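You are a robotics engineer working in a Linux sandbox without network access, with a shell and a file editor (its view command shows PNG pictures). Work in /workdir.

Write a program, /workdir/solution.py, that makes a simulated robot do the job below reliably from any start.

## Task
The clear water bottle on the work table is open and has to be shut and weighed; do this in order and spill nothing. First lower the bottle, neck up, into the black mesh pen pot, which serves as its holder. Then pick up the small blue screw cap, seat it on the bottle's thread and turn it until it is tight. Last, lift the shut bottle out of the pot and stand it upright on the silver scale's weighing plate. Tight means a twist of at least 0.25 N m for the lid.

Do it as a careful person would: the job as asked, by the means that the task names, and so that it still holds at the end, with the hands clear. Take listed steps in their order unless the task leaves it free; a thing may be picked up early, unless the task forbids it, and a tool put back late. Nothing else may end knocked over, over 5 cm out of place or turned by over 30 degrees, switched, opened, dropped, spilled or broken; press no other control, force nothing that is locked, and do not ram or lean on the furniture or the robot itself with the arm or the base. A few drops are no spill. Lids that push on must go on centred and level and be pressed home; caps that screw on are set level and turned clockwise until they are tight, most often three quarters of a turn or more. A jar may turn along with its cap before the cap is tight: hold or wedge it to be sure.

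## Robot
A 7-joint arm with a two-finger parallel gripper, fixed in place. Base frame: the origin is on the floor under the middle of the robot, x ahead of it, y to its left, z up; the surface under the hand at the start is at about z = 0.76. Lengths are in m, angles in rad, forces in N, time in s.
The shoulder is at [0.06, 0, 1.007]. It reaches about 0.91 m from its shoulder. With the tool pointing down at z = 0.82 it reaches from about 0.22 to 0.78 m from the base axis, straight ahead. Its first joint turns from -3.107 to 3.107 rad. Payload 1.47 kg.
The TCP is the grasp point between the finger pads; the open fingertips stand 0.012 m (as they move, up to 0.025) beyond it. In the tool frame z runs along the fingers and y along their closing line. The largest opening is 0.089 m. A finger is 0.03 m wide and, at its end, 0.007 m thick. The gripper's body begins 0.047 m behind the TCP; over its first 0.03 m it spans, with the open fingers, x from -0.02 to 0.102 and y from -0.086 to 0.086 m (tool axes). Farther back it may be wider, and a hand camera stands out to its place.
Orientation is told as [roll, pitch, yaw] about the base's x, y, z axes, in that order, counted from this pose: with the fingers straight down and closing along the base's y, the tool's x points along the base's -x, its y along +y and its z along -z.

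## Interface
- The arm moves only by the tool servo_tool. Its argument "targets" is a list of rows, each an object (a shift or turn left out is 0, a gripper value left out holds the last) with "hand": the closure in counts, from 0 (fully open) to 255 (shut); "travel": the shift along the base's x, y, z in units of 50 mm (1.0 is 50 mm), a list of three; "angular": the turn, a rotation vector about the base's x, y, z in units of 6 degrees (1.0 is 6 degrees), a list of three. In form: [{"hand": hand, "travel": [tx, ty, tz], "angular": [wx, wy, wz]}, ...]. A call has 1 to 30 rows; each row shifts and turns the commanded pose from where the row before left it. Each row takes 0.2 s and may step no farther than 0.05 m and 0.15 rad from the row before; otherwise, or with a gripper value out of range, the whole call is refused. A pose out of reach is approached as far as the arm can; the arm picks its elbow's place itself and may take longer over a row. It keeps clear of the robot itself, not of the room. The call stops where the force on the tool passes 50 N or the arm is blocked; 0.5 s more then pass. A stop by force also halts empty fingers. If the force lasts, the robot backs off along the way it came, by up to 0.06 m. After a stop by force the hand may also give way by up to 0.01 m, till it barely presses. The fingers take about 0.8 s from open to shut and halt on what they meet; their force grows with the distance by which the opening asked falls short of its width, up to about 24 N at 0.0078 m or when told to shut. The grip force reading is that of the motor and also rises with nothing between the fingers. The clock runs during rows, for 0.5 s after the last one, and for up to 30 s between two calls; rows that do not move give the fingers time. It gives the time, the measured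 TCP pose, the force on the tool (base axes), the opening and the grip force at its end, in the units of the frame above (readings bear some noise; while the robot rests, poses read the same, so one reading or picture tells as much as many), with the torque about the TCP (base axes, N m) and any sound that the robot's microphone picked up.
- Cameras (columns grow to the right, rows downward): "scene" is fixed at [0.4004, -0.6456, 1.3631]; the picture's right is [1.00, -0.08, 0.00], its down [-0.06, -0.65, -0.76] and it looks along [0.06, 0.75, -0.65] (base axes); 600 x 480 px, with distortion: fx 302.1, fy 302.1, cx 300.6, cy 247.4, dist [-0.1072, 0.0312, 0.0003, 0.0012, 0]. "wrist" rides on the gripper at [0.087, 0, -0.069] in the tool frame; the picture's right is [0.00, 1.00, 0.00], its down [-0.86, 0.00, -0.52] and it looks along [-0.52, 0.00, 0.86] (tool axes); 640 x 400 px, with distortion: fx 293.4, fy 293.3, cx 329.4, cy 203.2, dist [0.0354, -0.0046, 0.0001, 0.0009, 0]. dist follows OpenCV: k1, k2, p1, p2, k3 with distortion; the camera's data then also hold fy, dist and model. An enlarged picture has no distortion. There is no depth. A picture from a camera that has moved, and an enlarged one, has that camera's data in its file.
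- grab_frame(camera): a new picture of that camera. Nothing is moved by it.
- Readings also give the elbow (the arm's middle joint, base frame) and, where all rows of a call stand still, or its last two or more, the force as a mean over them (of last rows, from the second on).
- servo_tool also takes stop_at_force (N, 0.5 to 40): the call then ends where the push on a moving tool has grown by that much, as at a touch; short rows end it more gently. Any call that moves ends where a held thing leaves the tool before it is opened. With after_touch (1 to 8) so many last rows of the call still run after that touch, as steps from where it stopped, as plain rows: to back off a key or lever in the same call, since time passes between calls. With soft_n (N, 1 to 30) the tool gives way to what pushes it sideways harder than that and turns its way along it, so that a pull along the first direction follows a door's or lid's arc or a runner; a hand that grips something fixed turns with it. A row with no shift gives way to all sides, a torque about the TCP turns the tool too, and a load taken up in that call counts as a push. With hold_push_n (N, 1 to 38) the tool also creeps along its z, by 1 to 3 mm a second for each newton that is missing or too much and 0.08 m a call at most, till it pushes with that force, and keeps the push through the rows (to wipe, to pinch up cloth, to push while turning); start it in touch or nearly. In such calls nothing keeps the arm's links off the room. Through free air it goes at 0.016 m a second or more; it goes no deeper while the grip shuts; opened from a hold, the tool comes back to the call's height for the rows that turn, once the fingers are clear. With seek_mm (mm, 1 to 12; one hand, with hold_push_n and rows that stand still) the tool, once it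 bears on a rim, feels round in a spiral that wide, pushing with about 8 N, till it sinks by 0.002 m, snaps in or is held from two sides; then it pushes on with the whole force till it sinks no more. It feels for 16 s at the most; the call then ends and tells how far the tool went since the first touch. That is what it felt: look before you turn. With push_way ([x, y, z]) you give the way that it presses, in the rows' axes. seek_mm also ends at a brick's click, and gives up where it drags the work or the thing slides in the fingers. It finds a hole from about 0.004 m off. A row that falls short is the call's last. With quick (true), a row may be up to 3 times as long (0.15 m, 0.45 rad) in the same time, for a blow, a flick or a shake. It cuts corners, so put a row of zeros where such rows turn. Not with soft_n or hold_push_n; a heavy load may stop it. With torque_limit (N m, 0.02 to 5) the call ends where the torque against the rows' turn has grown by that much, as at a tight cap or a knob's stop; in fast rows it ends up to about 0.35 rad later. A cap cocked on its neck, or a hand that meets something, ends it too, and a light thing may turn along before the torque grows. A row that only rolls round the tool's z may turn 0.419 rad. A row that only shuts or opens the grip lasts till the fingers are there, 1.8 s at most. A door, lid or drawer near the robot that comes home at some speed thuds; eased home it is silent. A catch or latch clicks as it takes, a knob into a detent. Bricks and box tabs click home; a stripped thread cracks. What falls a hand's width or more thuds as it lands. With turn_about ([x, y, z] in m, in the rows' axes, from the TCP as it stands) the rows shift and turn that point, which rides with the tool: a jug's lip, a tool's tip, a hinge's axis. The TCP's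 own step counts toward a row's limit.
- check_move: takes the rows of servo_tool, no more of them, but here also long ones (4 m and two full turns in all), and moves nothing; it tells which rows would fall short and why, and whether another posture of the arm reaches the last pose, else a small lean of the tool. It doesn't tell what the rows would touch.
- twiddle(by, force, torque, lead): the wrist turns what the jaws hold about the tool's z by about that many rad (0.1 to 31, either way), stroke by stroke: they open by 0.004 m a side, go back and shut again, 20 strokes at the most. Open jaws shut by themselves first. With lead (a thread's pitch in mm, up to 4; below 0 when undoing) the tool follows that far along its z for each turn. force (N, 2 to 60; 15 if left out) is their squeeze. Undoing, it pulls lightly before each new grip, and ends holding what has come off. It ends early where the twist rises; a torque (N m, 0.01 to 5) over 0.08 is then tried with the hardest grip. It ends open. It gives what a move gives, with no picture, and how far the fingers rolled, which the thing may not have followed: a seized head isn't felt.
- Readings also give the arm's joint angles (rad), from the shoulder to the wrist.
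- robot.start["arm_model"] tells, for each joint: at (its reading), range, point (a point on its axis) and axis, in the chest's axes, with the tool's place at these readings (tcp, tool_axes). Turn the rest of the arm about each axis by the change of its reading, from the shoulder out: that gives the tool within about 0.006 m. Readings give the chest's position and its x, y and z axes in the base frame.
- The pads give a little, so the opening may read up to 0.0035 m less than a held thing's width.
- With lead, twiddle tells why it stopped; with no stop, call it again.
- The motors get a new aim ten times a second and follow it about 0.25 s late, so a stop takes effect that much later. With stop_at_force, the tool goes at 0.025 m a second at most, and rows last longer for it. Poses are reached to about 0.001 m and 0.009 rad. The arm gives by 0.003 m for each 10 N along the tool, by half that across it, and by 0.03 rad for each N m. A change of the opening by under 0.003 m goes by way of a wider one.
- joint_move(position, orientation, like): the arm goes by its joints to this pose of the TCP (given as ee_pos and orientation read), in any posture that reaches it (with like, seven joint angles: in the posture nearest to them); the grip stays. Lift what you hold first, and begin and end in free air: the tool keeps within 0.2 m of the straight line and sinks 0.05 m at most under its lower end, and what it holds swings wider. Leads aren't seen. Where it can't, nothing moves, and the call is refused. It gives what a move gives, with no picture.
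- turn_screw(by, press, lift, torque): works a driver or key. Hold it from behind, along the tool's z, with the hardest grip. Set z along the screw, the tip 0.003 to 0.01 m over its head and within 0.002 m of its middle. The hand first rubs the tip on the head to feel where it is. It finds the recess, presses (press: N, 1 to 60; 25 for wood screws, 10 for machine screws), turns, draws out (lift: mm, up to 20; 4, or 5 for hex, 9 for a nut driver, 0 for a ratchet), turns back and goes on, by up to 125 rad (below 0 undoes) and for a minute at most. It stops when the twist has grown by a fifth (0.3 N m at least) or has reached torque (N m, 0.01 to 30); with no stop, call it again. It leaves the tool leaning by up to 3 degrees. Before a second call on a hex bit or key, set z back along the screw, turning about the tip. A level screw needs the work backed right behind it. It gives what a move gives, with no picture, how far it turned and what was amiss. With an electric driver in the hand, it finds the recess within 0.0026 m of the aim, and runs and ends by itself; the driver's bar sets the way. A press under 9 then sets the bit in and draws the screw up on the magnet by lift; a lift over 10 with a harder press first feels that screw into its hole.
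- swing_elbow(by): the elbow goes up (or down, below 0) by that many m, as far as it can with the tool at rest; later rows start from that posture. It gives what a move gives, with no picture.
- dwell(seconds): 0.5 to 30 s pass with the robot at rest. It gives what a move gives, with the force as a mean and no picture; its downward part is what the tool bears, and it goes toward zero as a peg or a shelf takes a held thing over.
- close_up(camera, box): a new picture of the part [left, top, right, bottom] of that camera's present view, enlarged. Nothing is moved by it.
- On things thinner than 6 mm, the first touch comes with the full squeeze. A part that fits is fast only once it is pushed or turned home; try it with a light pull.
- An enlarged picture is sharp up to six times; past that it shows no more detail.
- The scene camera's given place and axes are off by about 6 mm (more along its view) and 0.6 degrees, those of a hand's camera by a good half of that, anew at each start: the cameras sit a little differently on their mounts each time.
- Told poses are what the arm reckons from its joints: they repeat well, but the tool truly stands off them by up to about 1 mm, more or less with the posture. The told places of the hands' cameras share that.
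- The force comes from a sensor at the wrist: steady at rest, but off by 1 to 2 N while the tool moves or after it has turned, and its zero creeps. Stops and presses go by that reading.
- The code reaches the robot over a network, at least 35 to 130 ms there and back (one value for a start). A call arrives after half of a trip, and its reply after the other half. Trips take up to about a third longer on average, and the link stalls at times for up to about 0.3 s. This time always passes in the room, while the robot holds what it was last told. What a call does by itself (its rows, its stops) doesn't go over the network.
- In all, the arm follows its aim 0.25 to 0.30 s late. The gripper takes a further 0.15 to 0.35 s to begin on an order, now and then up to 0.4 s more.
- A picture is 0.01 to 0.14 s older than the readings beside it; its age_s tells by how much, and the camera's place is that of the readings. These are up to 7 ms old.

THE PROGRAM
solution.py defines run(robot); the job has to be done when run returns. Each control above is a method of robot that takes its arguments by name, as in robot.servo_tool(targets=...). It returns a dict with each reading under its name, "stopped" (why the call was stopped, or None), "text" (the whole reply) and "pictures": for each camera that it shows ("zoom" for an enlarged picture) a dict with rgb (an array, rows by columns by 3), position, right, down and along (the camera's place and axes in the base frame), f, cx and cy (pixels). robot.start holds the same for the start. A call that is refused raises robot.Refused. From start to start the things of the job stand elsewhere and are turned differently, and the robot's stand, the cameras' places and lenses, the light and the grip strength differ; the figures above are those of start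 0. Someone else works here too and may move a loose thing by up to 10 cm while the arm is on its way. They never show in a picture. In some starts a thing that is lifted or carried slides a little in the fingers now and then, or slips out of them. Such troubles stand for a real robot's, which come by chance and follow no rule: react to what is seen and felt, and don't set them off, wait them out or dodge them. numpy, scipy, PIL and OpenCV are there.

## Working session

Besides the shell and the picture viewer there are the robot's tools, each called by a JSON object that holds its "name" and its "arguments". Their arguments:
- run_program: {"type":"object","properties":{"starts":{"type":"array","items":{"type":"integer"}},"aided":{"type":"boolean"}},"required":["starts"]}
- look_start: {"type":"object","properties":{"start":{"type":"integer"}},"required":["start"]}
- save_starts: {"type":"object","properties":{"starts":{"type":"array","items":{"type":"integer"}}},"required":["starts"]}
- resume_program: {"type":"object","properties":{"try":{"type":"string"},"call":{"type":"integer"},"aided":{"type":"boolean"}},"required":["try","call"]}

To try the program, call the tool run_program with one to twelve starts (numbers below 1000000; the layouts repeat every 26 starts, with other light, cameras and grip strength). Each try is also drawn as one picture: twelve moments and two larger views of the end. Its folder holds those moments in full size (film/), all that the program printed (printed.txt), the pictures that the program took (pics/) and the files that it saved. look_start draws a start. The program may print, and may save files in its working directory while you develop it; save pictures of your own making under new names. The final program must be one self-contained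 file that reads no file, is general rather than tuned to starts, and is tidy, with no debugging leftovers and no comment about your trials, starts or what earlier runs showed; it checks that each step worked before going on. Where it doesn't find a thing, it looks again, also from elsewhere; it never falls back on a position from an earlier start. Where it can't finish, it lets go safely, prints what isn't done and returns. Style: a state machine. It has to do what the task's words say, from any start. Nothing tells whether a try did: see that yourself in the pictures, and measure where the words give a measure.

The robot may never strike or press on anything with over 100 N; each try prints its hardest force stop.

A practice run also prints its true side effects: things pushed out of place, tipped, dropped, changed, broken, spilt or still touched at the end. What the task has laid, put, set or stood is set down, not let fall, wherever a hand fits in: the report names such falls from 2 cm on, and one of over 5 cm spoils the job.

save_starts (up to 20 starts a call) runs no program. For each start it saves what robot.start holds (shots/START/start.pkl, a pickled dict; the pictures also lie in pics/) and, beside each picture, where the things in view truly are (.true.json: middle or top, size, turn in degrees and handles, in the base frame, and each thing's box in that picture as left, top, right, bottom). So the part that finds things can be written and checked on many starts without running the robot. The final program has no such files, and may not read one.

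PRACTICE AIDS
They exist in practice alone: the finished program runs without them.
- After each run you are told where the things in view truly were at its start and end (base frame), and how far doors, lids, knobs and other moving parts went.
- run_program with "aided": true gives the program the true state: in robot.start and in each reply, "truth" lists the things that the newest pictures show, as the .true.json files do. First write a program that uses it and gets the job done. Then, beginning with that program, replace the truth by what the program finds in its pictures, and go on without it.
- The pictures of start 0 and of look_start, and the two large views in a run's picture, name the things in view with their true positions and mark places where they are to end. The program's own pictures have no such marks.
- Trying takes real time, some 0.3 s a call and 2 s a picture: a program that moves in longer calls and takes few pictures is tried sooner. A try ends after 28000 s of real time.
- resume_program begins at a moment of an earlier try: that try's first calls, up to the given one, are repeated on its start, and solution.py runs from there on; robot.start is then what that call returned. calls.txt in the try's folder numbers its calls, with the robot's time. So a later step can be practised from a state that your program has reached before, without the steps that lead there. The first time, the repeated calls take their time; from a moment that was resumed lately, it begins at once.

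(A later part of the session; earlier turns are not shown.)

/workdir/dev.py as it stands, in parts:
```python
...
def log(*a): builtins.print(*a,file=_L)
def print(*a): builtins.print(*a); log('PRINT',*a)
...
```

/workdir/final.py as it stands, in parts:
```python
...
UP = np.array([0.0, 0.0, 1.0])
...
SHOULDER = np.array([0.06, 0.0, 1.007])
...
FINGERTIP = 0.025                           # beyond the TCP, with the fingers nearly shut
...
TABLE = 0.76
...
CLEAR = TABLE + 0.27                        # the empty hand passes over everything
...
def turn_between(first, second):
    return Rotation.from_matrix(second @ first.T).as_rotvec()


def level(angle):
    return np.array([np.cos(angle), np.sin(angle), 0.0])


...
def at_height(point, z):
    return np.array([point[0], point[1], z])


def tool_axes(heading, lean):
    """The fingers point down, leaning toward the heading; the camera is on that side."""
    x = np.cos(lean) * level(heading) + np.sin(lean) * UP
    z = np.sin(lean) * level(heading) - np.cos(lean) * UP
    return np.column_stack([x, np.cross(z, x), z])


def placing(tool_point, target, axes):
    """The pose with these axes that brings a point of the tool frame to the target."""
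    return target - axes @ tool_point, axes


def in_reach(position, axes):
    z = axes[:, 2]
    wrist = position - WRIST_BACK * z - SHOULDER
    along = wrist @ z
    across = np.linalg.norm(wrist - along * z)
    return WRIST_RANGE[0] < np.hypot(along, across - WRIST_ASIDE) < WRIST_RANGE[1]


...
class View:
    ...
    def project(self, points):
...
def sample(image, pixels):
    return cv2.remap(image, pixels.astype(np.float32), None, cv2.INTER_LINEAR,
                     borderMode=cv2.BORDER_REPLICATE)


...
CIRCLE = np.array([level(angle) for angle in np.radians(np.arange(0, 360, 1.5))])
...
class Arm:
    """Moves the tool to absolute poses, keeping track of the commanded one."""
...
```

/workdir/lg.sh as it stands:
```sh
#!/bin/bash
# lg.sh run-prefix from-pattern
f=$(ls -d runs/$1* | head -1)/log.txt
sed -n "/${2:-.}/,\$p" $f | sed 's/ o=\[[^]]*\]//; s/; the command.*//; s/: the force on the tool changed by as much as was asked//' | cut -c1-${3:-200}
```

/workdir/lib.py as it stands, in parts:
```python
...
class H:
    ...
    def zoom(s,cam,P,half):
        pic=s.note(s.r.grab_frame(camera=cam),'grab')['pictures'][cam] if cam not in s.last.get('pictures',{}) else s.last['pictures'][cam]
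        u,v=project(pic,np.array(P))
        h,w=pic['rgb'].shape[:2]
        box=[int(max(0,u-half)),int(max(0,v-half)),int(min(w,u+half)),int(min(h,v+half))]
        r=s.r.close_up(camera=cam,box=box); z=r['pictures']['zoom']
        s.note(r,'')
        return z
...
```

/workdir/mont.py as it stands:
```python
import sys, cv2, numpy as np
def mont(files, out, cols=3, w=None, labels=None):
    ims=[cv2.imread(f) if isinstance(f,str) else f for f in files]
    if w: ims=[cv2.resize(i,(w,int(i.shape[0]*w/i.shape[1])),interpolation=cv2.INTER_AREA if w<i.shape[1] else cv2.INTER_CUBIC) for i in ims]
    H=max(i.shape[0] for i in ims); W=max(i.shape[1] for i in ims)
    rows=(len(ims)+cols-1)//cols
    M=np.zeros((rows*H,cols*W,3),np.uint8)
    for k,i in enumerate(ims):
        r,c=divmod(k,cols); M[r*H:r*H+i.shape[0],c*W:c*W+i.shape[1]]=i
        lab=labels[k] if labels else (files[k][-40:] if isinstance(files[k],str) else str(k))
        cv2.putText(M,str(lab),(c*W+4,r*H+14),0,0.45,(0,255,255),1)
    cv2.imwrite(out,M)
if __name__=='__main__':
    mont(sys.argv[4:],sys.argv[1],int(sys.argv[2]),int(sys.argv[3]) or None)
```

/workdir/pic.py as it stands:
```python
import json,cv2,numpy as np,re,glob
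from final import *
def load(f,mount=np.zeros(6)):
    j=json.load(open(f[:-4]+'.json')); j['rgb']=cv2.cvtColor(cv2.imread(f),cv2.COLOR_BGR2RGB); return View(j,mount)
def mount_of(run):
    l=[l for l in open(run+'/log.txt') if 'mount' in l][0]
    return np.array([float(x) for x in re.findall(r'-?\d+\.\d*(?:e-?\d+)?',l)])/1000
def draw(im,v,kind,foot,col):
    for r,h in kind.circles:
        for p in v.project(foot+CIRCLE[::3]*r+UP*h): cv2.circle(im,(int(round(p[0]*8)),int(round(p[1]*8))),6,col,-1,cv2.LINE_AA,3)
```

```bash
cd /workdir && ./lg.sh 030_start102 'STATE into_pot' 190 | head -120
```

```text
STATE into_pot
  33 servo n6  t=45 p=[0.0732 0.6346 1.098 ] F=[-0.2  0.1 -4.3] T=[-0.04 -0.03  0.  ] w=0.0257 g=28.4
      TRUE bottle [0.073, 0.638, 0.99] y-6.0 t1
    spot pot 1.32@[0.19  0.596] 0.64@[0.178 0.618]
    trace pot guess [0.19  0.596 0.76 ] -> [0.1922 0.5944 0.76  ] share 1.00
  36 servo n9  t=48 p=[0.1916 0.592  1.0974] F=[-0.1  0.1 -3.9] T=[-0.05 -0.01  0.  ] w=0.0257 g=28.1
      TRUE bottle [0.192, 0.596, 0.99] y-18.0 t1
  37 servo n13 {'stop_at_force': 3.0} t=54 p=[0.1914 0.5929 0.978 ] F=[-0.1  0.4 -2.5] T=[ 0.04 -0.05  0.  ] w=0.0257 g=27.7 stopped in row 13
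      TRUE bottle [0.192, 0.596, 0.871] y-18.0 t1
  38 servo n1  t=55 p=[0.1919 0.5922 0.9781] F=[-0.4 -0.2  0.1] T=[ 0.03 -0.06 -0.01] w=0.0542 g=0.1
      TRUE bottle [0.192, 0.598, 0.87] y-18.0 t0
  39 servo n4  t=56 p=[0.1916 0.5918 1.0177] F=[-0.2  0.1 -0.1] T=[-0.01 -0.03 -0.01] w=0.0542 g=0.0
  40 servo n2  t=58 p=[0.1914 0.5919 1.0303] F=[-0.4 -0.4 -0.2] T=[ 0.06 -0.06 -0.01] w=0.0887 g=0.1
  41 servo n2  t=59 p=[0.1927 0.5946 1.092 ] F=[-0.3 -0.3 -0.5] T=[ 0.03 -0.05  0.  ] w=0.0887 g=0.0
    spot bottle 1.89@[0.192 0.598] 0.64@[0.206 0.618]
    trace bottle guess [0.1922 0.5984 0.764 ] -> [0.1926 0.5965 0.764 ] share 1.00
    spot pot 0.71@[0.194 0.602] 0.33@[0.174 0.568]
STATE take_cap
  45 servo n10  t=62 p=[0.1002 0.3278 1.0297] F=[-0.3 -0.4 -0.1] T=[ 0.06 -0.03  0.  ] w=0.0887 g=0.1
    spot cap 1.69@[0.1   0.324] 0.01@[-0.082  0.128]
    trace cap guess [0.1   0.324 0.76 ] -> [0.1004 0.3232 0.7596] share 0.92
  48 servo n2  t=64 p=[0.1006 0.3226 1.03  ] F=[-0.6  0.1 -0.7] T=[-0.02 -0.07  0.02] w=0.0539 g=0.1
  49 servo n7  t=66 p=[0.1007 0.3226 0.8373] F=[-0.3 -0.2 -0.2] T=[ 0.03 -0.04  0.  ] w=0.0539 g=0.0
    spot cap 1.74@[0.1   0.323] 0.23@[-0.08   0.291]
    trace cap guess [0.1004 0.3232 0.76  ] -> [0.1004 0.3232 0.7594] share 0.98
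  52 servo n2  t=68 p=[0.1009 0.3232 0.8075] F=[-0.4  0.1 -0.3] T=[-0.01 -0.06  0.  ] w=0.0539 g=0.0
  53 servo n3 {'stop_at_force': 4.0} t=69 p=[0.1011 0.3228 0.7871] F=[-0.4 -0.1  0.4] T=[ 0.01 -0.06  0.  ] w=0.0539 g=0.1
  54 dwell n0  t=70 p=[0.1011 0.3228 0.7873] F=[-0.2 -0.2  0.5] T=[ 0.03 -0.04 -0.01] w=0.0539 g=0.1
  55 servo n1  t=72 p=[0.1011 0.3228 0.7873] F=[-0.4 -0.4  0.5] T=[ 0.05 -0.06 -0.01] w=0.0313 g=28.3
      TRUE lid [0.101, 0.324, 0.767] y0.0 t0
    trace cap guess [0.1004 0.3232 0.76  ] -> [0.1015 0.3233 0.7597] share 0.85
    held cap seen [ 0.6069  0.1821 27.6308] believed [ 0.3929 -0.8172 27.2962]
  58 servo n4  t=74 p=[0.1004 0.3234 0.8175] F=[-0.3  0.1 -0.1] T=[-0.01 -0.05  0.  ] w=0.0313 g=27.8
      TRUE lid [0.1, 0.324, 0.797] y0.0 t0
  59 servo n12  t=77 p=[0.1007 0.3226 1.0508] F=[-0.6 -0.1  0.2] T=[ 0.02 -0.09 -0.01] w=0.0313 g=28.1
      TRUE lid [0.101, 0.324, 1.03] y3.0 t0
STATE seat_cap
  60 servo n14  t=80 p=[0.2009 0.5285 1.0281] F=[-0.4 -0.7 -0.8] T=[ 0.09 -0.06 -0.02] w=0.0 g=22.7 heard: thud stopped in row 13: the held thing left the tool
      TRUE lid [0.223, 0.43, 0.766] y117.0 t180
PRINT seat_cap: stopped in row 13: the held thing left the tool
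STATE recover
  61 servo n1  t=82 p=[0.2003 0.5283 1.0298] F=[-0.5  0.   0.2] T=[ 0.   -0.03 -0.01] w=0.0536 g=0.1
  62 servo n4  t=83 p=[0.1999 0.5279 1.0696] F=[-0.3 -0.3  0.2] T=[ 0.06 -0.01 -0.01] w=0.0536 g=0.0
  63 servo n2  t=85 p=[0.1999 0.528  1.0697] F=[-0.1  0.   0. ] T=[ 0.    0.02 -0.01] w=0.0883 g=0.0
  64 servo n2  t=86 p=[0.1998 0.5281 1.0814] F=[-0.6  0.2  0.1] T=[-0.02 -0.05 -0.01] w=0.0887 g=0.0
STATE survey
  65 joint n0  t=88 p=[0.1737 0.3618 1.2801] F=[-0.4 -0.1 -0.1] T=[ 0.02 -0.06 -0.02] w=0.0883 g=0.2
    spot cap 1.34@[0.222 0.43 ] 0.11@[0.19  0.676]
  67 servo n5  t=90 p=[0.0418 0.3795 1.2798] F=[-0.8  0.4  0. ] T=[-0.03 -0.1  -0.07] w=0.0883 g=0.0
    spot cap 1.28@[0.222 0.43 ] 0.28@[-0.392  0.15 ]
STATE take_cap
  69 servo n11  t=93 p=[0.2228 0.43   1.0294] F=[ 0.  -0.5  0.1] T=[ 0.06 -0.02  0.01] w=0.0887 g=0.2
    spot cap 1.29@[0.224 0.43 ] 0.00@[0.402 0.384]
    trace cap guess [0.224 0.43  0.76 ] -> [0.2225 0.4274 0.7597] share 0.68
  72 servo n2  t=94 p=[0.2231 0.4273 1.0304] F=[-0.4  0.1 -0.1] T=[-0.02 -0.07  0.  ] w=0.0536 g=0.0
  73 servo n7  t=96 p=[0.2226 0.4271 0.8364] F=[ 0.1 -0.3  0.4] T=[0.04 0.01 0.  ] w=0.0536 g=0.0
    spot cap 1.62@[0.223 0.429] 0.02@[0.087 0.269]
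    trace cap guess [0.2225 0.4294 0.76  ] -> [0.223  0.4282 0.7602] share 0.82
  76 servo n2  t=98 p=[0.2232 0.4283 0.8069] F=[0.1 0.2 0.3] T=[-0.02  0.    0.  ] w=0.0536 g=0.0
  77 servo n3 {'stop_at_force': 4.0} t=99 p=[0.2232 0.4282 0.7866] F=[-0.1 -0.2 -0.1] T=[ 0.02 -0.01  0.  ] w=0.0536 g=0.0
  78 dwell n0  t=100 p=[0.2232 0.4282 0.7868] F=[-0.3  0.  -0.4] T=[-0.01 -0.04  0.  ] w=0.0536 g=0.1
  79 servo n1  t=102 p=[0.2232 0.4282 0.7868] F=[-0.4  0.  -0.5] T=[-0.02 -0.06  0.  ] w=0.0313 g=28.2
      TRUE lid [0.224, 0.43, 0.767] y117.0 t180
    trace cap guess [0.223  0.4282 0.76  ] -> [0.2241 0.4289 0.7615] share 0.75
    held cap seen [ 0.9366  0.5716 25.3305] believed [-0.1063 -0.201  26.8001]
  82 servo n4  t=104 p=[0.2235 0.4284 0.8172] F=[ 0.  -0.3 -0.2] T=[ 0.04  0.   -0.01] w=0.0313 g=28.4
      TRUE lid [0.224, 0.43, 0.797] y117.0 t180
  83 servo n12  t=106 p=[0.2232 0.4277 1.0501] F=[-0.4 -0.1  0. ] T=[ 0.   -0.06 -0.01] w=0.0313 g=27.4
      TRUE lid [0.224, 0.429, 1.03] y117.0 t180
STATE seat_cap
  84 servo n13  t=110 p=[0.2301 0.5717 1.0236] F=[ 0.2 -0.3 -0.1] T=[0.05 0.07 0.  ] w=0.0313 g=27.7
      TRUE lid [0.229, 0.573, 1.003] y-166.0 t180
    spot bottle 1.63@[0.191 0.598] 0.88@[0.269 0.522]
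      TRUE lid [0.229, 0.572, 1.003] y-166.0 t180
    trace bottle guess [0.1906 0.5985 0.764 ] -> [0.1927 0.5967 0.7637] share 1.00
    trace cap guess [0.2301 0.5715 0.9968] -> [0.2317 0.5699 0.9938] share 0.83
    held cap seen [-2.3472 -0.5879 29.8428] believed [-0.1063 -0.201  26.8001]
  89 servo n27  t=116 p=[0.1911 0.5996 1.0053] F=[-0.3 -0.5 -0.3] T=[0.06 0.   0.  ] w=0.0313 g=28.3
      TRUE lid [0.189, 0.601, 0.985] y-166.0 t180
  90 servo n2 {'stop_at_force': 3.0} t=117 p=[0.1909 0.6001 1.004 ] F=[0.2 0.3 0.9] T=[-0.08  0.03  0.  ] w=0.0313 g=27.8 stopped in row 2
      TRUE lid [0.189, 0.601, 0.983] y-166.0 t180
  91 servo n3  t=119 p=[0.191  0.6003 1.0039] F=[-0.3 -0.2 10.4] T=[-0.18  0.01  0.  ] w=0.0313 g=27.7
      TRUE lid [0.189, 0.602, 0.983] y-166.0 t179
  92 servo n2  t=120 p=[0.191  0.6013 1.0036] F=[-0.2 -1.2 14.7] T=[-0.2   0.06  0.  ] w=0.0313 g=27.9
  93 servo n30  t=126 p=[0.1982 0.5977 1.0037] F=[ 1.6  1.1 13.9] T=[-0.14 -0.12  0.02] w=0.0313 g=28.4
      TRUE bottle [0.191, 0.597, 0.87] y-21.0 t0 ; lid [0.2, 0.598, 0.983] y57.0 t179
  94 servo n5  t=128 p=[0.1971 0.5958 1.0112] F=[ 0.3  0.4 -0.3] T=[-0.07 -0.02 -0.01] w=0.0313 g=28.3
      TRUE lid [0.199, 0.596, 0.991] y57.0 t179
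  95 dwell n0  t=129 p=[0.1969 0.5958 1.0112] F=[0.3 0.2 0. ] T=[-0.04 -0.02  0.  ] w=0.0313 g=28.2
      TRUE lid [0.198, 0.596, 0.991] y57.0 t179
  96 servo n4  t=131 p=[0.1969 0.5959 1.041 ] F=[-0.1  0.3 -0.5] T=[-0.06 -0.09 -0.01] w=0.0313 g=28.1
      TRUE lid [0.198, 0.596, 1.021] y57.0 t179
  97 servo n23  t=136 p=[0.2281 0.5744 1.0295] F=[-0.3  0.4  0.4] T=[-0.06 -0.04  0.  ] w=0.0313 g=27.9
      TRUE lid [0.226, 0.575, 1.009] y-166.0 t179
      TRUE lid [0.227, 0.575, 1.009] y-166.0 t179
    spot bottle 1.67@[0.191 0.597] 0.80@[0.271 0.521]
    trace bottle guess [0.1907 0.5967 0.764 ] -> [0.1918 0.5965 0.7638] share 1.00
    trace cap guess [0.2301 0.5714 0.9982] -> [0.2295 0.5729 0.9999] share 0.83
    held cap seen [-2.0025 -0.4496 29.5558] believed [-3.39   -1.3605 31.3124]
  102 servo n27  t=142 p=[0.1899 0.5995 1.006 ] F=[0.  0.7 0.1] T=[-0.1  0.   0. ] w=0.0313 g=27.9
      TRUE lid [0.188, 0.601, 0.986] y-166.0 t179
  103 servo n2 {'stop_at_force': 3.0} t=144 p=[0.1899 0.5999 1.0039] F=[ 0.3 -0.1  0.7] T=[0.01 0.05 0.  ] w=0.0313 g=27.8 stopped in row 2
      TRUE lid [0.188, 0.601, 0.984] y-166.0 t179
  104 servo n3  t=145 p=[0.1902 0.6004 1.0037] F=[-0.7 -0.6 10.1] T=[-0.1   0.08  0.  ] w=0.0313 g=28.3
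      TRUE bottle [0.192, 0.598, 0.87] y-21.0 t0 ; lid [0.189, 0.602, 0.983] y-166.0 t179
  105 servo n2  t=146 p=[0.1901 0.6005 1.0037] F=[-0.3 -0.8 14.3] T=[-0.13  0.13  0.  ] w=0.0313 g=28.4
      TRUE bottle [0.191, 0.598, 0.87] y-21.0 t0 ; lid [0.188, 0.602, 0.983] y-166.0 t179
  106 servo n30  t=153 p=[0.1978 0.5974 1.0038] F=[ 1.   1.2 13.8] T=[-0.06 -0.08  0.01] w=0.0313 g=27.9
      TRUE bottle [0.191, 0.597, 0.87] y-25.0 t0 ; en pot [0.192, 0.595, 0.809] y-12.0 t0 ; lid [0.199, 0.598, 0.983] y57.0 t179
  107 servo n5  t=154 p=[0.1962 0.5952 1.0107] F=[-0.1 -0.2 -0.2] T=[ 0.02 -0.09 -0.01] w=0.0313 g=28.3
      TRUE bottle [0.191, 0.598, 0.87] y-25.0 t0 ; lid [0.198, 0.596, 0.99] y57.0 t179
  108 dwell n0  t=155 p=[0.1961 0.5953 1.0107] F=[-0.4 -0.1 -0.3] T=[ 0.   -0.13 -0.01] w=0.0313 g=28.3
  109 servo n4  t=157 p=[0.1961 0.5955 1.0409] F=[ 0.  -0.1  0.1] T=[-0.01 -0.07 -0.01] w=0.0313 g=28.2
      TRUE lid [0.197, 0.596, 1.021] y57.0 t179
  110 servo n23  t=162 p=[0.228  0.5747 1.0298] F=[-0.4  0.2 -0.1] T=[-0.04 -0.05  0.  ] w=0.0313 g=28.0
      TRUE lid [0.226, 0.576, 1.009] y-165.0 t179
    spot bottle 1.70@[0.19  0.598] 0.81@[0.27  0.522]
      TRUE lid [0.226, 0.576, 1.01] y-165.0 t179
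    trace bottle guess [0.1898 0.5985 0.764 ] -> [0.1911 0.5968 0.7638] share 1.00
    trace cap guess [0.2301 0.5717 0.9985] -> [0.2289 0.5734 1.0003] share 0.78
```

```bash
cd /workdir && grep -A1 -B2 "left the tool" runs/030_start102/log.txt | grep -v PRINT | sed 's/ o=\[[^]]*\]//; s/; the command.*//; s/ T=\[[^]]*\]//' | cut -c1-170; echo; grep -A1 -B3 "left the tool\|did not come" runs/030_start97/log.txt runs/030_start103/log.txt -h | sed 's/ o=\[[^]]*\]//; s/; the command.*//; s/ T=\[[^]]*\]//' | cut -c1-170; ls runs/030_start102/pics | grep zoom.png | head -20 | tr '\n' ' '
```

```text
      TRUE lid [0.101, 0.324, 1.03] y3.0 t0
STATE seat_cap
  60 servo n14  t=80 p=[0.2009 0.5285 1.0281] F=[-0.4 -0.7 -0.8] w=0.0 g=22.7 heard: thud stopped in row 13: the held thing left the tool
      TRUE lid [0.223, 0.43, 0.766] y117.0 t180
STATE recover
--
  162 servo n13  t=265 p=[0.2235 0.4279 1.0377] F=[0.1 0.2 0. ] w=0.0065 g=2.4 heard: thud
      TRUE lid [0.223, 0.432, 0.776] y127.0 t166
  163 servo n26 {'stop_at_force': 3.0} t=266 p=[0.2236 0.4281 1.0377] F=[ 0.   0.2 -0.4] w=0.0 g=22.4 stopped in row 2: the held thing left the tool
      TRUE lid [0.225, 0.431, 0.766] y126.0 t180
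STATE recover
--
  185 servo n4  t=290 p=[0.2247 0.4282 0.8173] F=[-0.2 -0.3 -0.7] w=0.0313 g=27.7
      TRUE lid [0.225, 0.43, 0.797] y126.0 t180
  186 servo n12  t=292 p=[0.2253 0.4294 0.9134] F=[0.1 1.  1.7] w=0.0 g=22.5 stopped in row 7: the held thing left the tool
      TRUE lid [0.225, 0.43, 0.766] y121.0 t180
STATE recover
--
      TRUE lid [0.225, 0.43, 0.766] y120.0 t180
STATE seat_cap
  210 servo n13  t=319 p=[0.2259 0.4281 1.0506] F=[0.7 0.2 0.3] w=0.0 g=22.9 stopped in row 1: the held thing left the tool
STATE recover
--
  311 servo n13  t=503 p=[0.2272 0.4295 1.0379] F=[ 0.2 -0.5 -0.1] w=0.0307 g=28.2
      TRUE lid [0.227, 0.431, 1.017] y120.0 t180
  312 servo n26 {'stop_at_force': 3.0} t=510 p=[0.2271 0.4296 0.9056] F=[ 0.1  0.2 -0.8] w=0.0 g=22.7 heard: thud stopped in row 14: the held thing left the tool
      TRUE lid [0.227, 0.432, 0.766] y120.0 t180
STATE recover

      TRUE bottle [0.378, 0.458, 0.881] y-122.0 t0
  31 dwell n0  t=37 p=[0.3762 0.4562 0.9883] F=[-0.1 -0.1 -4.1] w=0.0255 g=28.1
      TRUE bottle [0.378, 0.458, 0.88] y-122.0 t0
  32 servo n10  t=40 p=[0.3757 0.4555 1.0745] F=[-0.2  0.2  0.8] w=0.0 g=22.7 stopped in row 9: the held thing left the tool
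      TRUE bottle [0.378, 0.458, 0.866] y-121.0 t0
PRINT take_bottle: stopped in row 9: the held thing left the tool
STATE recover
--
  30 servo n3  t=37 p=[0.0832 0.6422 0.9902] F=[0.6 0.1 1.1] w=0.0254 g=7.6
      TRUE bottle [0.083, 0.649, 0.867] y-23.0 t0
  31 dwell n0  t=38 p=[0.0833 0.6422 0.9902] F=[ 0.5 -0.1  2.5] w=0.025 g=27.9
PRINT take_bottle: the bottle did not come up with the hand
STATE recover
009_zoom.png 012_zoom.png 016_zoom.png 020_zoom.png 023_zoom.png 027_zoom.png 030_zoom.png 042_zoom.png 052_zoom.png 056_zoom.png 061_zoom.png 068_zoom.png 085_zoom.png 090_zoom.png 097_zoom.png 103_zoom.png 105_zoom.png 119_zoom.png 121_zoom.png 135_zoom.png 
```

```bash
cd /workdir && grep -h "^  1 joint" runs/0[23][0-9]_*/log.txt | cut -c1-130 | tail -28; cd runs/030_start102/pics; python ../../../mont.py ../../../v/a2.png 4 440 052_zoom.png 056_zoom.png 061_zoom.png 068_zoom.png 085_zoom.png 090_zoom.png 097_zoom.png 105_zoom.png
```

```text
  1 joint n0  t=5 p=[0.1308 0.3729 1.2803] o=[ 0.004  0.619 -1.759] F=[1.8 0.5 0.4] T=[-0.07  0.22  0.14] w=0.0889 g=0.2
  1 joint n0  t=6 p=[ 0.3876 -0.1924  1.2801] o=[0.    0.616 2.611] F=[ 0.3 -0.8 -0.9] T=[ 0.03 -0.01  0.03] w=0.0888 g=0.1
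  1 joint n0  t=6 p=[ 0.3822 -0.2018  1.2799] o=[-0.002  0.623  2.585] F=[-1.   0.4  0.4] T=[-0.04 -0.1   0.01] w=0.0888 g=0.0
  1 joint n0  t=5 p=[0.1316 0.3733 1.2797] o=[-0.002  0.619 -1.761] F=[ 1.8 -0.1 -0.2] T=[0.04 0.18 0.13] w=0.0889 g=0.2
  1 joint n0  t=5 p=[0.3786 0.2059 1.2798] o=[-0.003  0.621 -2.569] F=[-0.6 -0.5 -0.2] T=[ 0.05 -0.06  0.02] w=0.0889 g=0.1
  1 joint n0  t=6 p=[0.2005 0.3532 1.2798] o=[ 0.     0.623 -1.949] F=[ 0.5  4.4 -4.2] T=[-0.19 -0.08 -0.1 ] w=0.0888 g=0.1
  1 joint n0  t=7 p=[ 0.4212 -0.1182  1.2795] o=[-0.004  0.623  2.826] F=[-1.7  0.   0.1] T=[-0.01 -0.2   0.05] w=0.089 g=0.1
  1 joint n0  t=6 p=[0.2283 0.3403 1.2798] o=[ 0.002  0.618 -2.028] F=[1.  1.2 0.7] T=[-0.28  0.15 -0.09] w=0.0887 g=0.1
  1 joint n0  t=6 p=[0.1492 0.3695 1.2801] o=[-0.002  0.618 -1.808] F=[0.  0.1 0.7] T=[-0.06  0.02  0.09] w=0.0889 g=0.1
  1 joint n0  t=6 p=[ 0.3905 -0.1877  1.2798] o=[0.002 0.618 2.627] F=[-1.8 -0.5  1.6] T=[ 0.15 -0.12  0.12] w=0.0888 g=0.0
  1 joint n0  t=5 p=[0.1784 0.3612 1.2804] o=[ 0.002  0.621 -1.889] F=[ 0.1  0.2 -0.1] T=[-0.02 -0.01  0.  ] w=0.0887 g=0.0
  1 joint n0  t=6 p=[ 0.3764 -0.2095  1.2799] o=[0.    0.62  2.557] F=[ 4.3 -2.1 -1.6] T=[ 0.16  0.38 -0.08] w=0.0889 g=0.1
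  1 joint n0  t=6 p=[0.1727 0.3629 1.2796] o=[ 0.     0.621 -1.873] F=[-0.3  2.9 -0.2] T=[-0.34 -0.06 -0.08] w=0.0888 g=0.0
  1 joint n0  t=6 p=[ 0.3548 -0.2392  1.2798] o=[0.005 0.62  2.459] F=[ 0.6 -1.8 -1.3] T=[ 0.14 -0.01  0.08] w=0.0889 g=0.0
  1 joint n0  t=5 p=[0.2363 0.3362 1.2799] o=[-0.005  0.621 -2.056] F=[ 0.3 -1.4 -4.4] T=[ 0.5  -0.16  0.08] w=0.0889 g=0.0
  1 joint n0  t=5 p=[0.1651 0.365  1.2804] o=[ 0.005  0.621 -1.847] F=[-0.2  1.   0.8] T=[-0.18 -0.05 -0.02] w=0.0889 g=0.0
  1 joint n0  t=6 p=[ 0.3986 -0.1729  1.2799] o=[-0.002  0.623  2.667] F=[-0.4 -0.7  0.3] T=[ 0.11 -0.01  0.04] w=0.0887 g=0.0
  1 joint n0  t=6 p=[ 0.3927 -0.1843  1.2804] o=[-0.002  0.618  2.639] F=[ 0.2 -1.6  1.5] T=[0.29 0.16 0.07] w=0.0888 g=0.1
  1 joint n0  t=5 p=[0.1848 0.3592 1.2804] o=[ 0.004  0.621 -1.904] F=[-0.2  0.  -0.5] T=[ 0.04 -0.13 -0.01] w=0.0887 g=0.2
  1 joint n0  t=5 p=[0.2075 0.3504 1.28  ] o=[-0.002  0.623 -1.972] F=[-0.3 -0.3 -0.4] T=[ 0.04 -0.08 -0.05] w=0.0889 g=0.4
  1 joint n0  t=5 p=[0.4076 0.1535 1.2801] o=[-0.002  0.621 -2.726] F=[-0.2 -0.5  0. ] T=[0.05 0.01 0.05] w=0.0889 g=0.1
  1 joint n0  t=5 p=[0.2234 0.3432 1.2794] o=[ 0.     0.623 -2.011] F=[-1.9  0.7 -1.5] T=[ 0.02 -0.28 -0.19] w=0.0889 g=0.0
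  1 joint n0  t=5 p=[0.1953 0.3552 1.2799] o=[ 0.     0.621 -1.936] F=[0.2 2.2 0.4] T=[-0.33  0.02 -0.04] w=0.0888 g=0.1
  1 joint n0  t=6 p=[ 0.3784 -0.2077  1.2799] o=[0.002 0.621 2.566] F=[-0.7  1.4  3. ] T=[-0.02  0.14 -0.08] w=0.0887 g=0.0
  1 joint n0  t=6 p=[ 0.3892 -0.19    1.2802] o=[-0.002  0.623  2.615] F=[ 0.7 -3.6  0.5] T=[0.37 0.04 0.22] w=0.0887 g=0.1
  1 joint n0  t=5 p=[0.394  0.1802 1.28  ] o=[-0.002  0.618 -2.646] F=[-0.2  0.  -0.1] T=[ 0.   -0.04 -0.02] w=0.0888 g=0.1
  1 joint n0  t=5 p=[0.2299 0.3398 1.2796] o=[-0.004  0.618 -2.037] F=[ 0.   0.6 -0.6] T=[-0.01  0.   -0.02] w=0.0888 g=0.1
  1 joint n0  t=4 p=[0.1632 0.3654 1.2796] o=[-0.002  0.62  -1.848] F=[2.9 4.2 2.4] T=[-0.64  0.47  0.12] w=0.0888 g=0.1
```

View /workdir/v/a2.png

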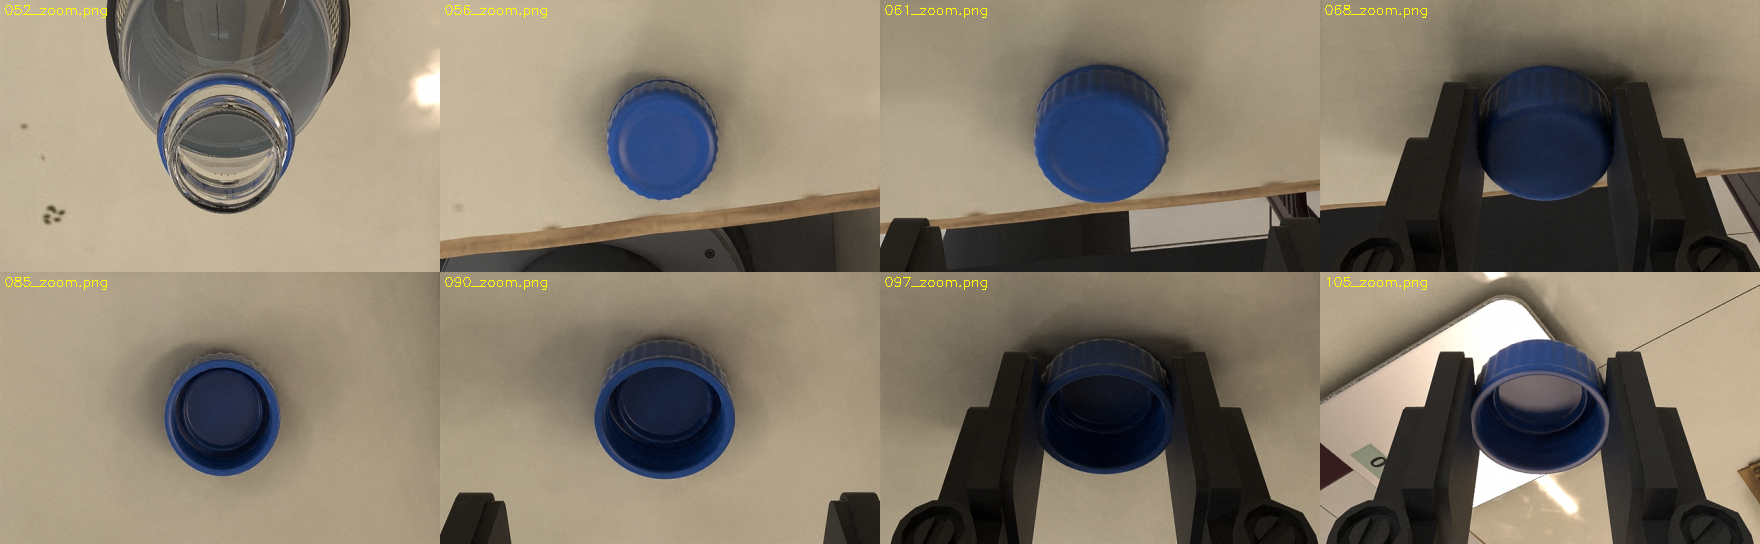

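View /workdir/runs/030_start99/film.png

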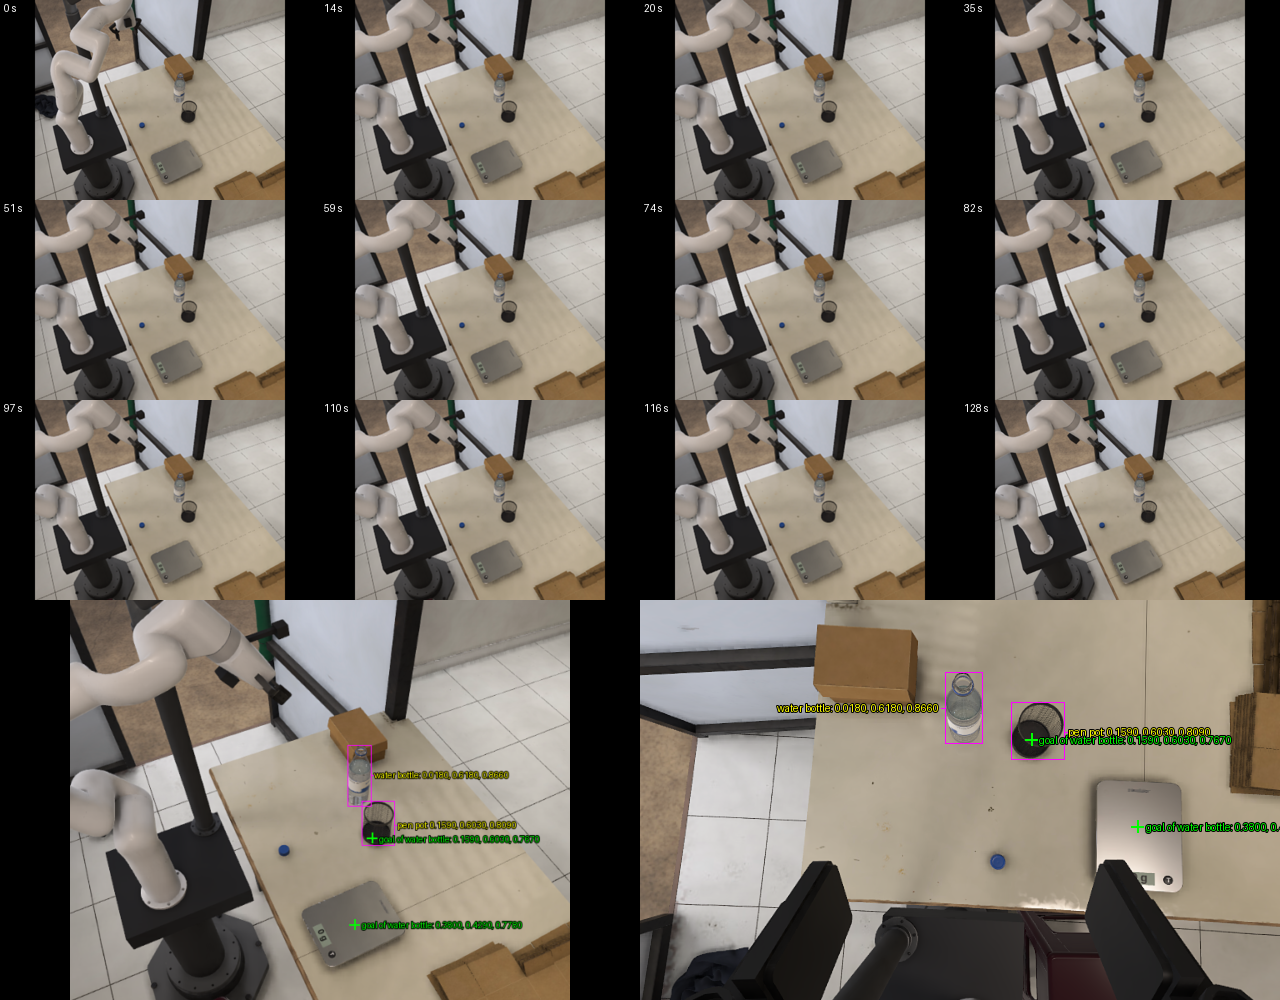

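```bash
cd /workdir && cat > h1.py <<'E'
import glob,re
from pic import *
def hollowness(view,foot):
    def ring(radii):
        return np.array([sample(view.light,view.project(foot+UP*0.0127+CIRCLE[None,::6]*r))[0] for r in radii])
    return np.median(ring(np.arange(0.0125,0.0146,0.0005)).max(0)-ring(np.arange(0.009,0.0116,0.0005)).min(0))
if __name__=='__main__':
  for R in sorted(glob.glob('runs/02[89]*')+glob.glob('runs/030*')):
    try: m=mount_of(R)
    except Exception: continue
    tr=[l for l in open(R+'/log.txt') if 'trace' in l]; zs=sorted(glob.glob(R+'/pics/*zoom.png')); out=[]
    if len(tr)!=len(zs): print(R,len(tr),len(zs)); continue
    for l,z in zip(tr,zs):
        if 'trace cap' not in l: continue
        p=np.array([float(x) for x in re.search(r'-> \[([^]]*)\]',l)[1].split()]); v=load(z,m)
        if p[2]<0.77 and v.position[2]>0.88: out.append(f'{hollowness(v,p):.2f}')
    print(R[5:],*out)
E
python h1.py
```

```text
028_start78 0.09 0.23
028_start82 0.18 0.28 0.16 0.25
028_start85 0.18 0.34
029_start79 0.19 0.40
029_start80 0.18 0.38
029_start81 0.11 0.39
029_start83 0.18 0.31 0.27
029_start84 0.17 0.28
029_start86 0.16 0.41
029_start87 0.15 0.38
029_start88 0.21 0.29
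029_start89 0.21 0.43 0.19 0.40
029_start90 0.20 0.35
029_start91 0.17 0.47
029_start92 0.15 0.32 0.15 0.35
030_start100 0.18 0.43
030_start101 0.17 0.33
030_start102 0.14 0.35 1.25 1.13 1.24 1.02 1.24 1.09 1.30 1.09 1.22 1.11
030_start103 0.19 0.35
030_start79 0.17 0.40
030_start93 0.17 0.43
030_start94 0.15 0.27
030_start95 0.17 0.37
030_start96 0.17 0.42
030_start97 0.15 0.31
030_start98 0.18 0.31 0.15
```

```bash
cd /workdir && sed -n 64,74p runs/030_start102/calls.txt; grep mount runs/030_start102/log.txt; cat final.py > solution.py; cat >> solution.py <<'E'

def run(robot):
    arm=Arm(robot); first=True
    for az in (1.2,0.0):
      for r in (0.3,0.38,0.46,0.54,0.62):
        line=f'az {az} r {r}: '
        for sw in range(-120,121,30):
            foot=at_height(SHOULDER+r*level(az),TABLE); h=az+np.radians(sw)
            poses=[(at_height(foot,CLEAR),tool_axes(az,0)),(at_height(foot,CLEAR),tool_axes(h,0))]+[placing(FINGERTIP*UP,foot+UP*0.015,tool_axes(h,np.radians(l))) for l in (-25,15,55)]
            rows=[];p,a=arm.position,arm.axes
            for q,b in poses:
                rows.append(dict(travel=((q-p)/0.05).tolist(),angular=(np.degrees(turn_between(a,b))/6).tolist())); p,a=q,b
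            res=robot.check_move(targets=rows); t=res['text']
            if first: print({k:v for k,v in res.items()}); first=False
            ok='short' not in t and 'out of reach' not in t
            m=all(in_reach(*p) for p in poses[2:])
            line+=f"{sw}:{'Y' if ok else 'n'}{'Y' if m else 'n'} "
            open('cm.txt','a').write(f'{az} {r} {sw} {t}\n')
        print(line)
E
```

```text
64 85.8 s servo_tool
65 87.8 s joint_move
66 87.9 s grab_frame
67 89.8 s servo_tool
68 89.9 s grab_frame
69 93.0 s servo_tool
70 93.1 s grab_frame
71 93.2 s close_up
72 94.3 s servo_tool
73 96.4 s servo_tool
74 96.5 s grab_frame
    mount [ 0.4299  3.1244 -0.5078 -0.1563 -0.9106 -0.425 ]
```

{"name": "resume_program", "arguments": {"try": "030_start102", "call": 69}}

```text
start 102: the program ran to its end; ended at 102 s after 90 calls; force stops 0; side effects: none; picture: runs/031_start102/film.png
truly, at the start (base frame, m): water bottle middle [-0.006, 0.55, 0.866], turned 2.0 degrees; pen pot middle [0.192, 0.595, 0.809], turned -11.0 degrees; kitchen scale pan top [0.38, 0.412, 0.778], turned 0.0 degrees; kitchen scale middle [0.38, 0.394, 0.769], turned 0.0 degrees; lid middle [0.1, 0.324, 0.766], turned 0.0 degrees; kitchen scale tare button middle [0.435, 0.308, 0.779], slid to -0.0 (shut 0.0, open 0.002)
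truly, at the end (base frame, m): water bottle middle [0.192, 0.598, 0.87], turned -18.0 degrees; pen pot middle [0.192, 0.595, 0.809], turned -11.0 degrees; kitchen scale pan top [0.38, 0.412, 0.778], turned 0.0 degrees; lid middle [0.223, 0.43, 0.766], turned 117.0 degrees; kitchen scale middle [0.38, 0.394, 0.769], turned 0.0 degrees; kitchen scale tare button middle [0.435, 0.308, 0.779], slid to -0.0 (shut 0.0, open 0.002)
truly, parts that move: kitchen scale tare button slides from 0 (shut) to 2 (open) mm: -0 at the start, -0 to -0 on the way, -0 at the end; kraft box right lid flap turns from 90 (shut) to 0 (open) degrees: 77 at the start, 77 to 77 on the way, 77 at the end; kraft box lid lip turns from 90 (shut) to 0 (open) degrees: 79 at the start, 79 to 79 on the way, 79 at the end; kraft box right side wall turns from 90 (shut) to 0 (open) degrees: 90 at the start, 90 to 90 on the way, 90 at the end; kraft box lid turns from 90 (shut) to 0 (open) degrees: 90.6 at the start, 90.6 to 90.6 on the way, 90.6 at the end; kraft box front wall turns from 90 (shut) to 0 (open) degrees: 90.5 at the start, 90.5 to 90.5 on the way, 90.5 at the end
{'stopped': None, 'text': 'every row is in reach', 'every row is in reach': '', 'pictures': {}}
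az 1.2 r 0.3: -120:YY -90:YY -60:YY -30:Yn 0:nn 30:Yn 60:YY 90:YY 120:YY 
az 1.2 r 0.38: -120:YY -90:YY -60:YY -30:YY 0:YY 30:YY 60:YY 90:YY 120:YY 
az 1.2 r 0.46: -120:YY -90:YY -60:YY -30:YY 0:YY 30:YY 60:YY 90:YY 120:YY 
az 1.2 r 0.54: -120:YY -90:YY -60:YY -30:YY 0:YY 30:YY 60:YY 90:YY 120:YY 
az 1.2 r 0.62: -120:nn -90:YY -60:YY -30:Yn 0:nn 30:Yn 60:YY 90:YY 120:nn 
az 0.0 r 0.3: -120:YY -90:YY -60:YY -30:Yn 0:nn 30:Yn 60:YY 90:YY 120:YY 
az 0.0 r 0.38: -120:YY -90:YY -60:YY -30:YY 0:YY 30:YY 60:YY 90:YY 120:YY 
az 0.0 r 0.46: -120:YY -90:YY -60:YY -30:YY 0:YY 30:YY 60:YY 90:YY 120:YY 
az 0.0 r 0.54: -120:YY -90:YY -60:YY -30:YY 0:YY 30:YY 60:YY 90:YY 120:YY 
az 0.0 r 0.62: -120:nn -90:YY -60:YY -30:nn 0:nn 30:Yn 60:YY 90:YY 120:nn
```

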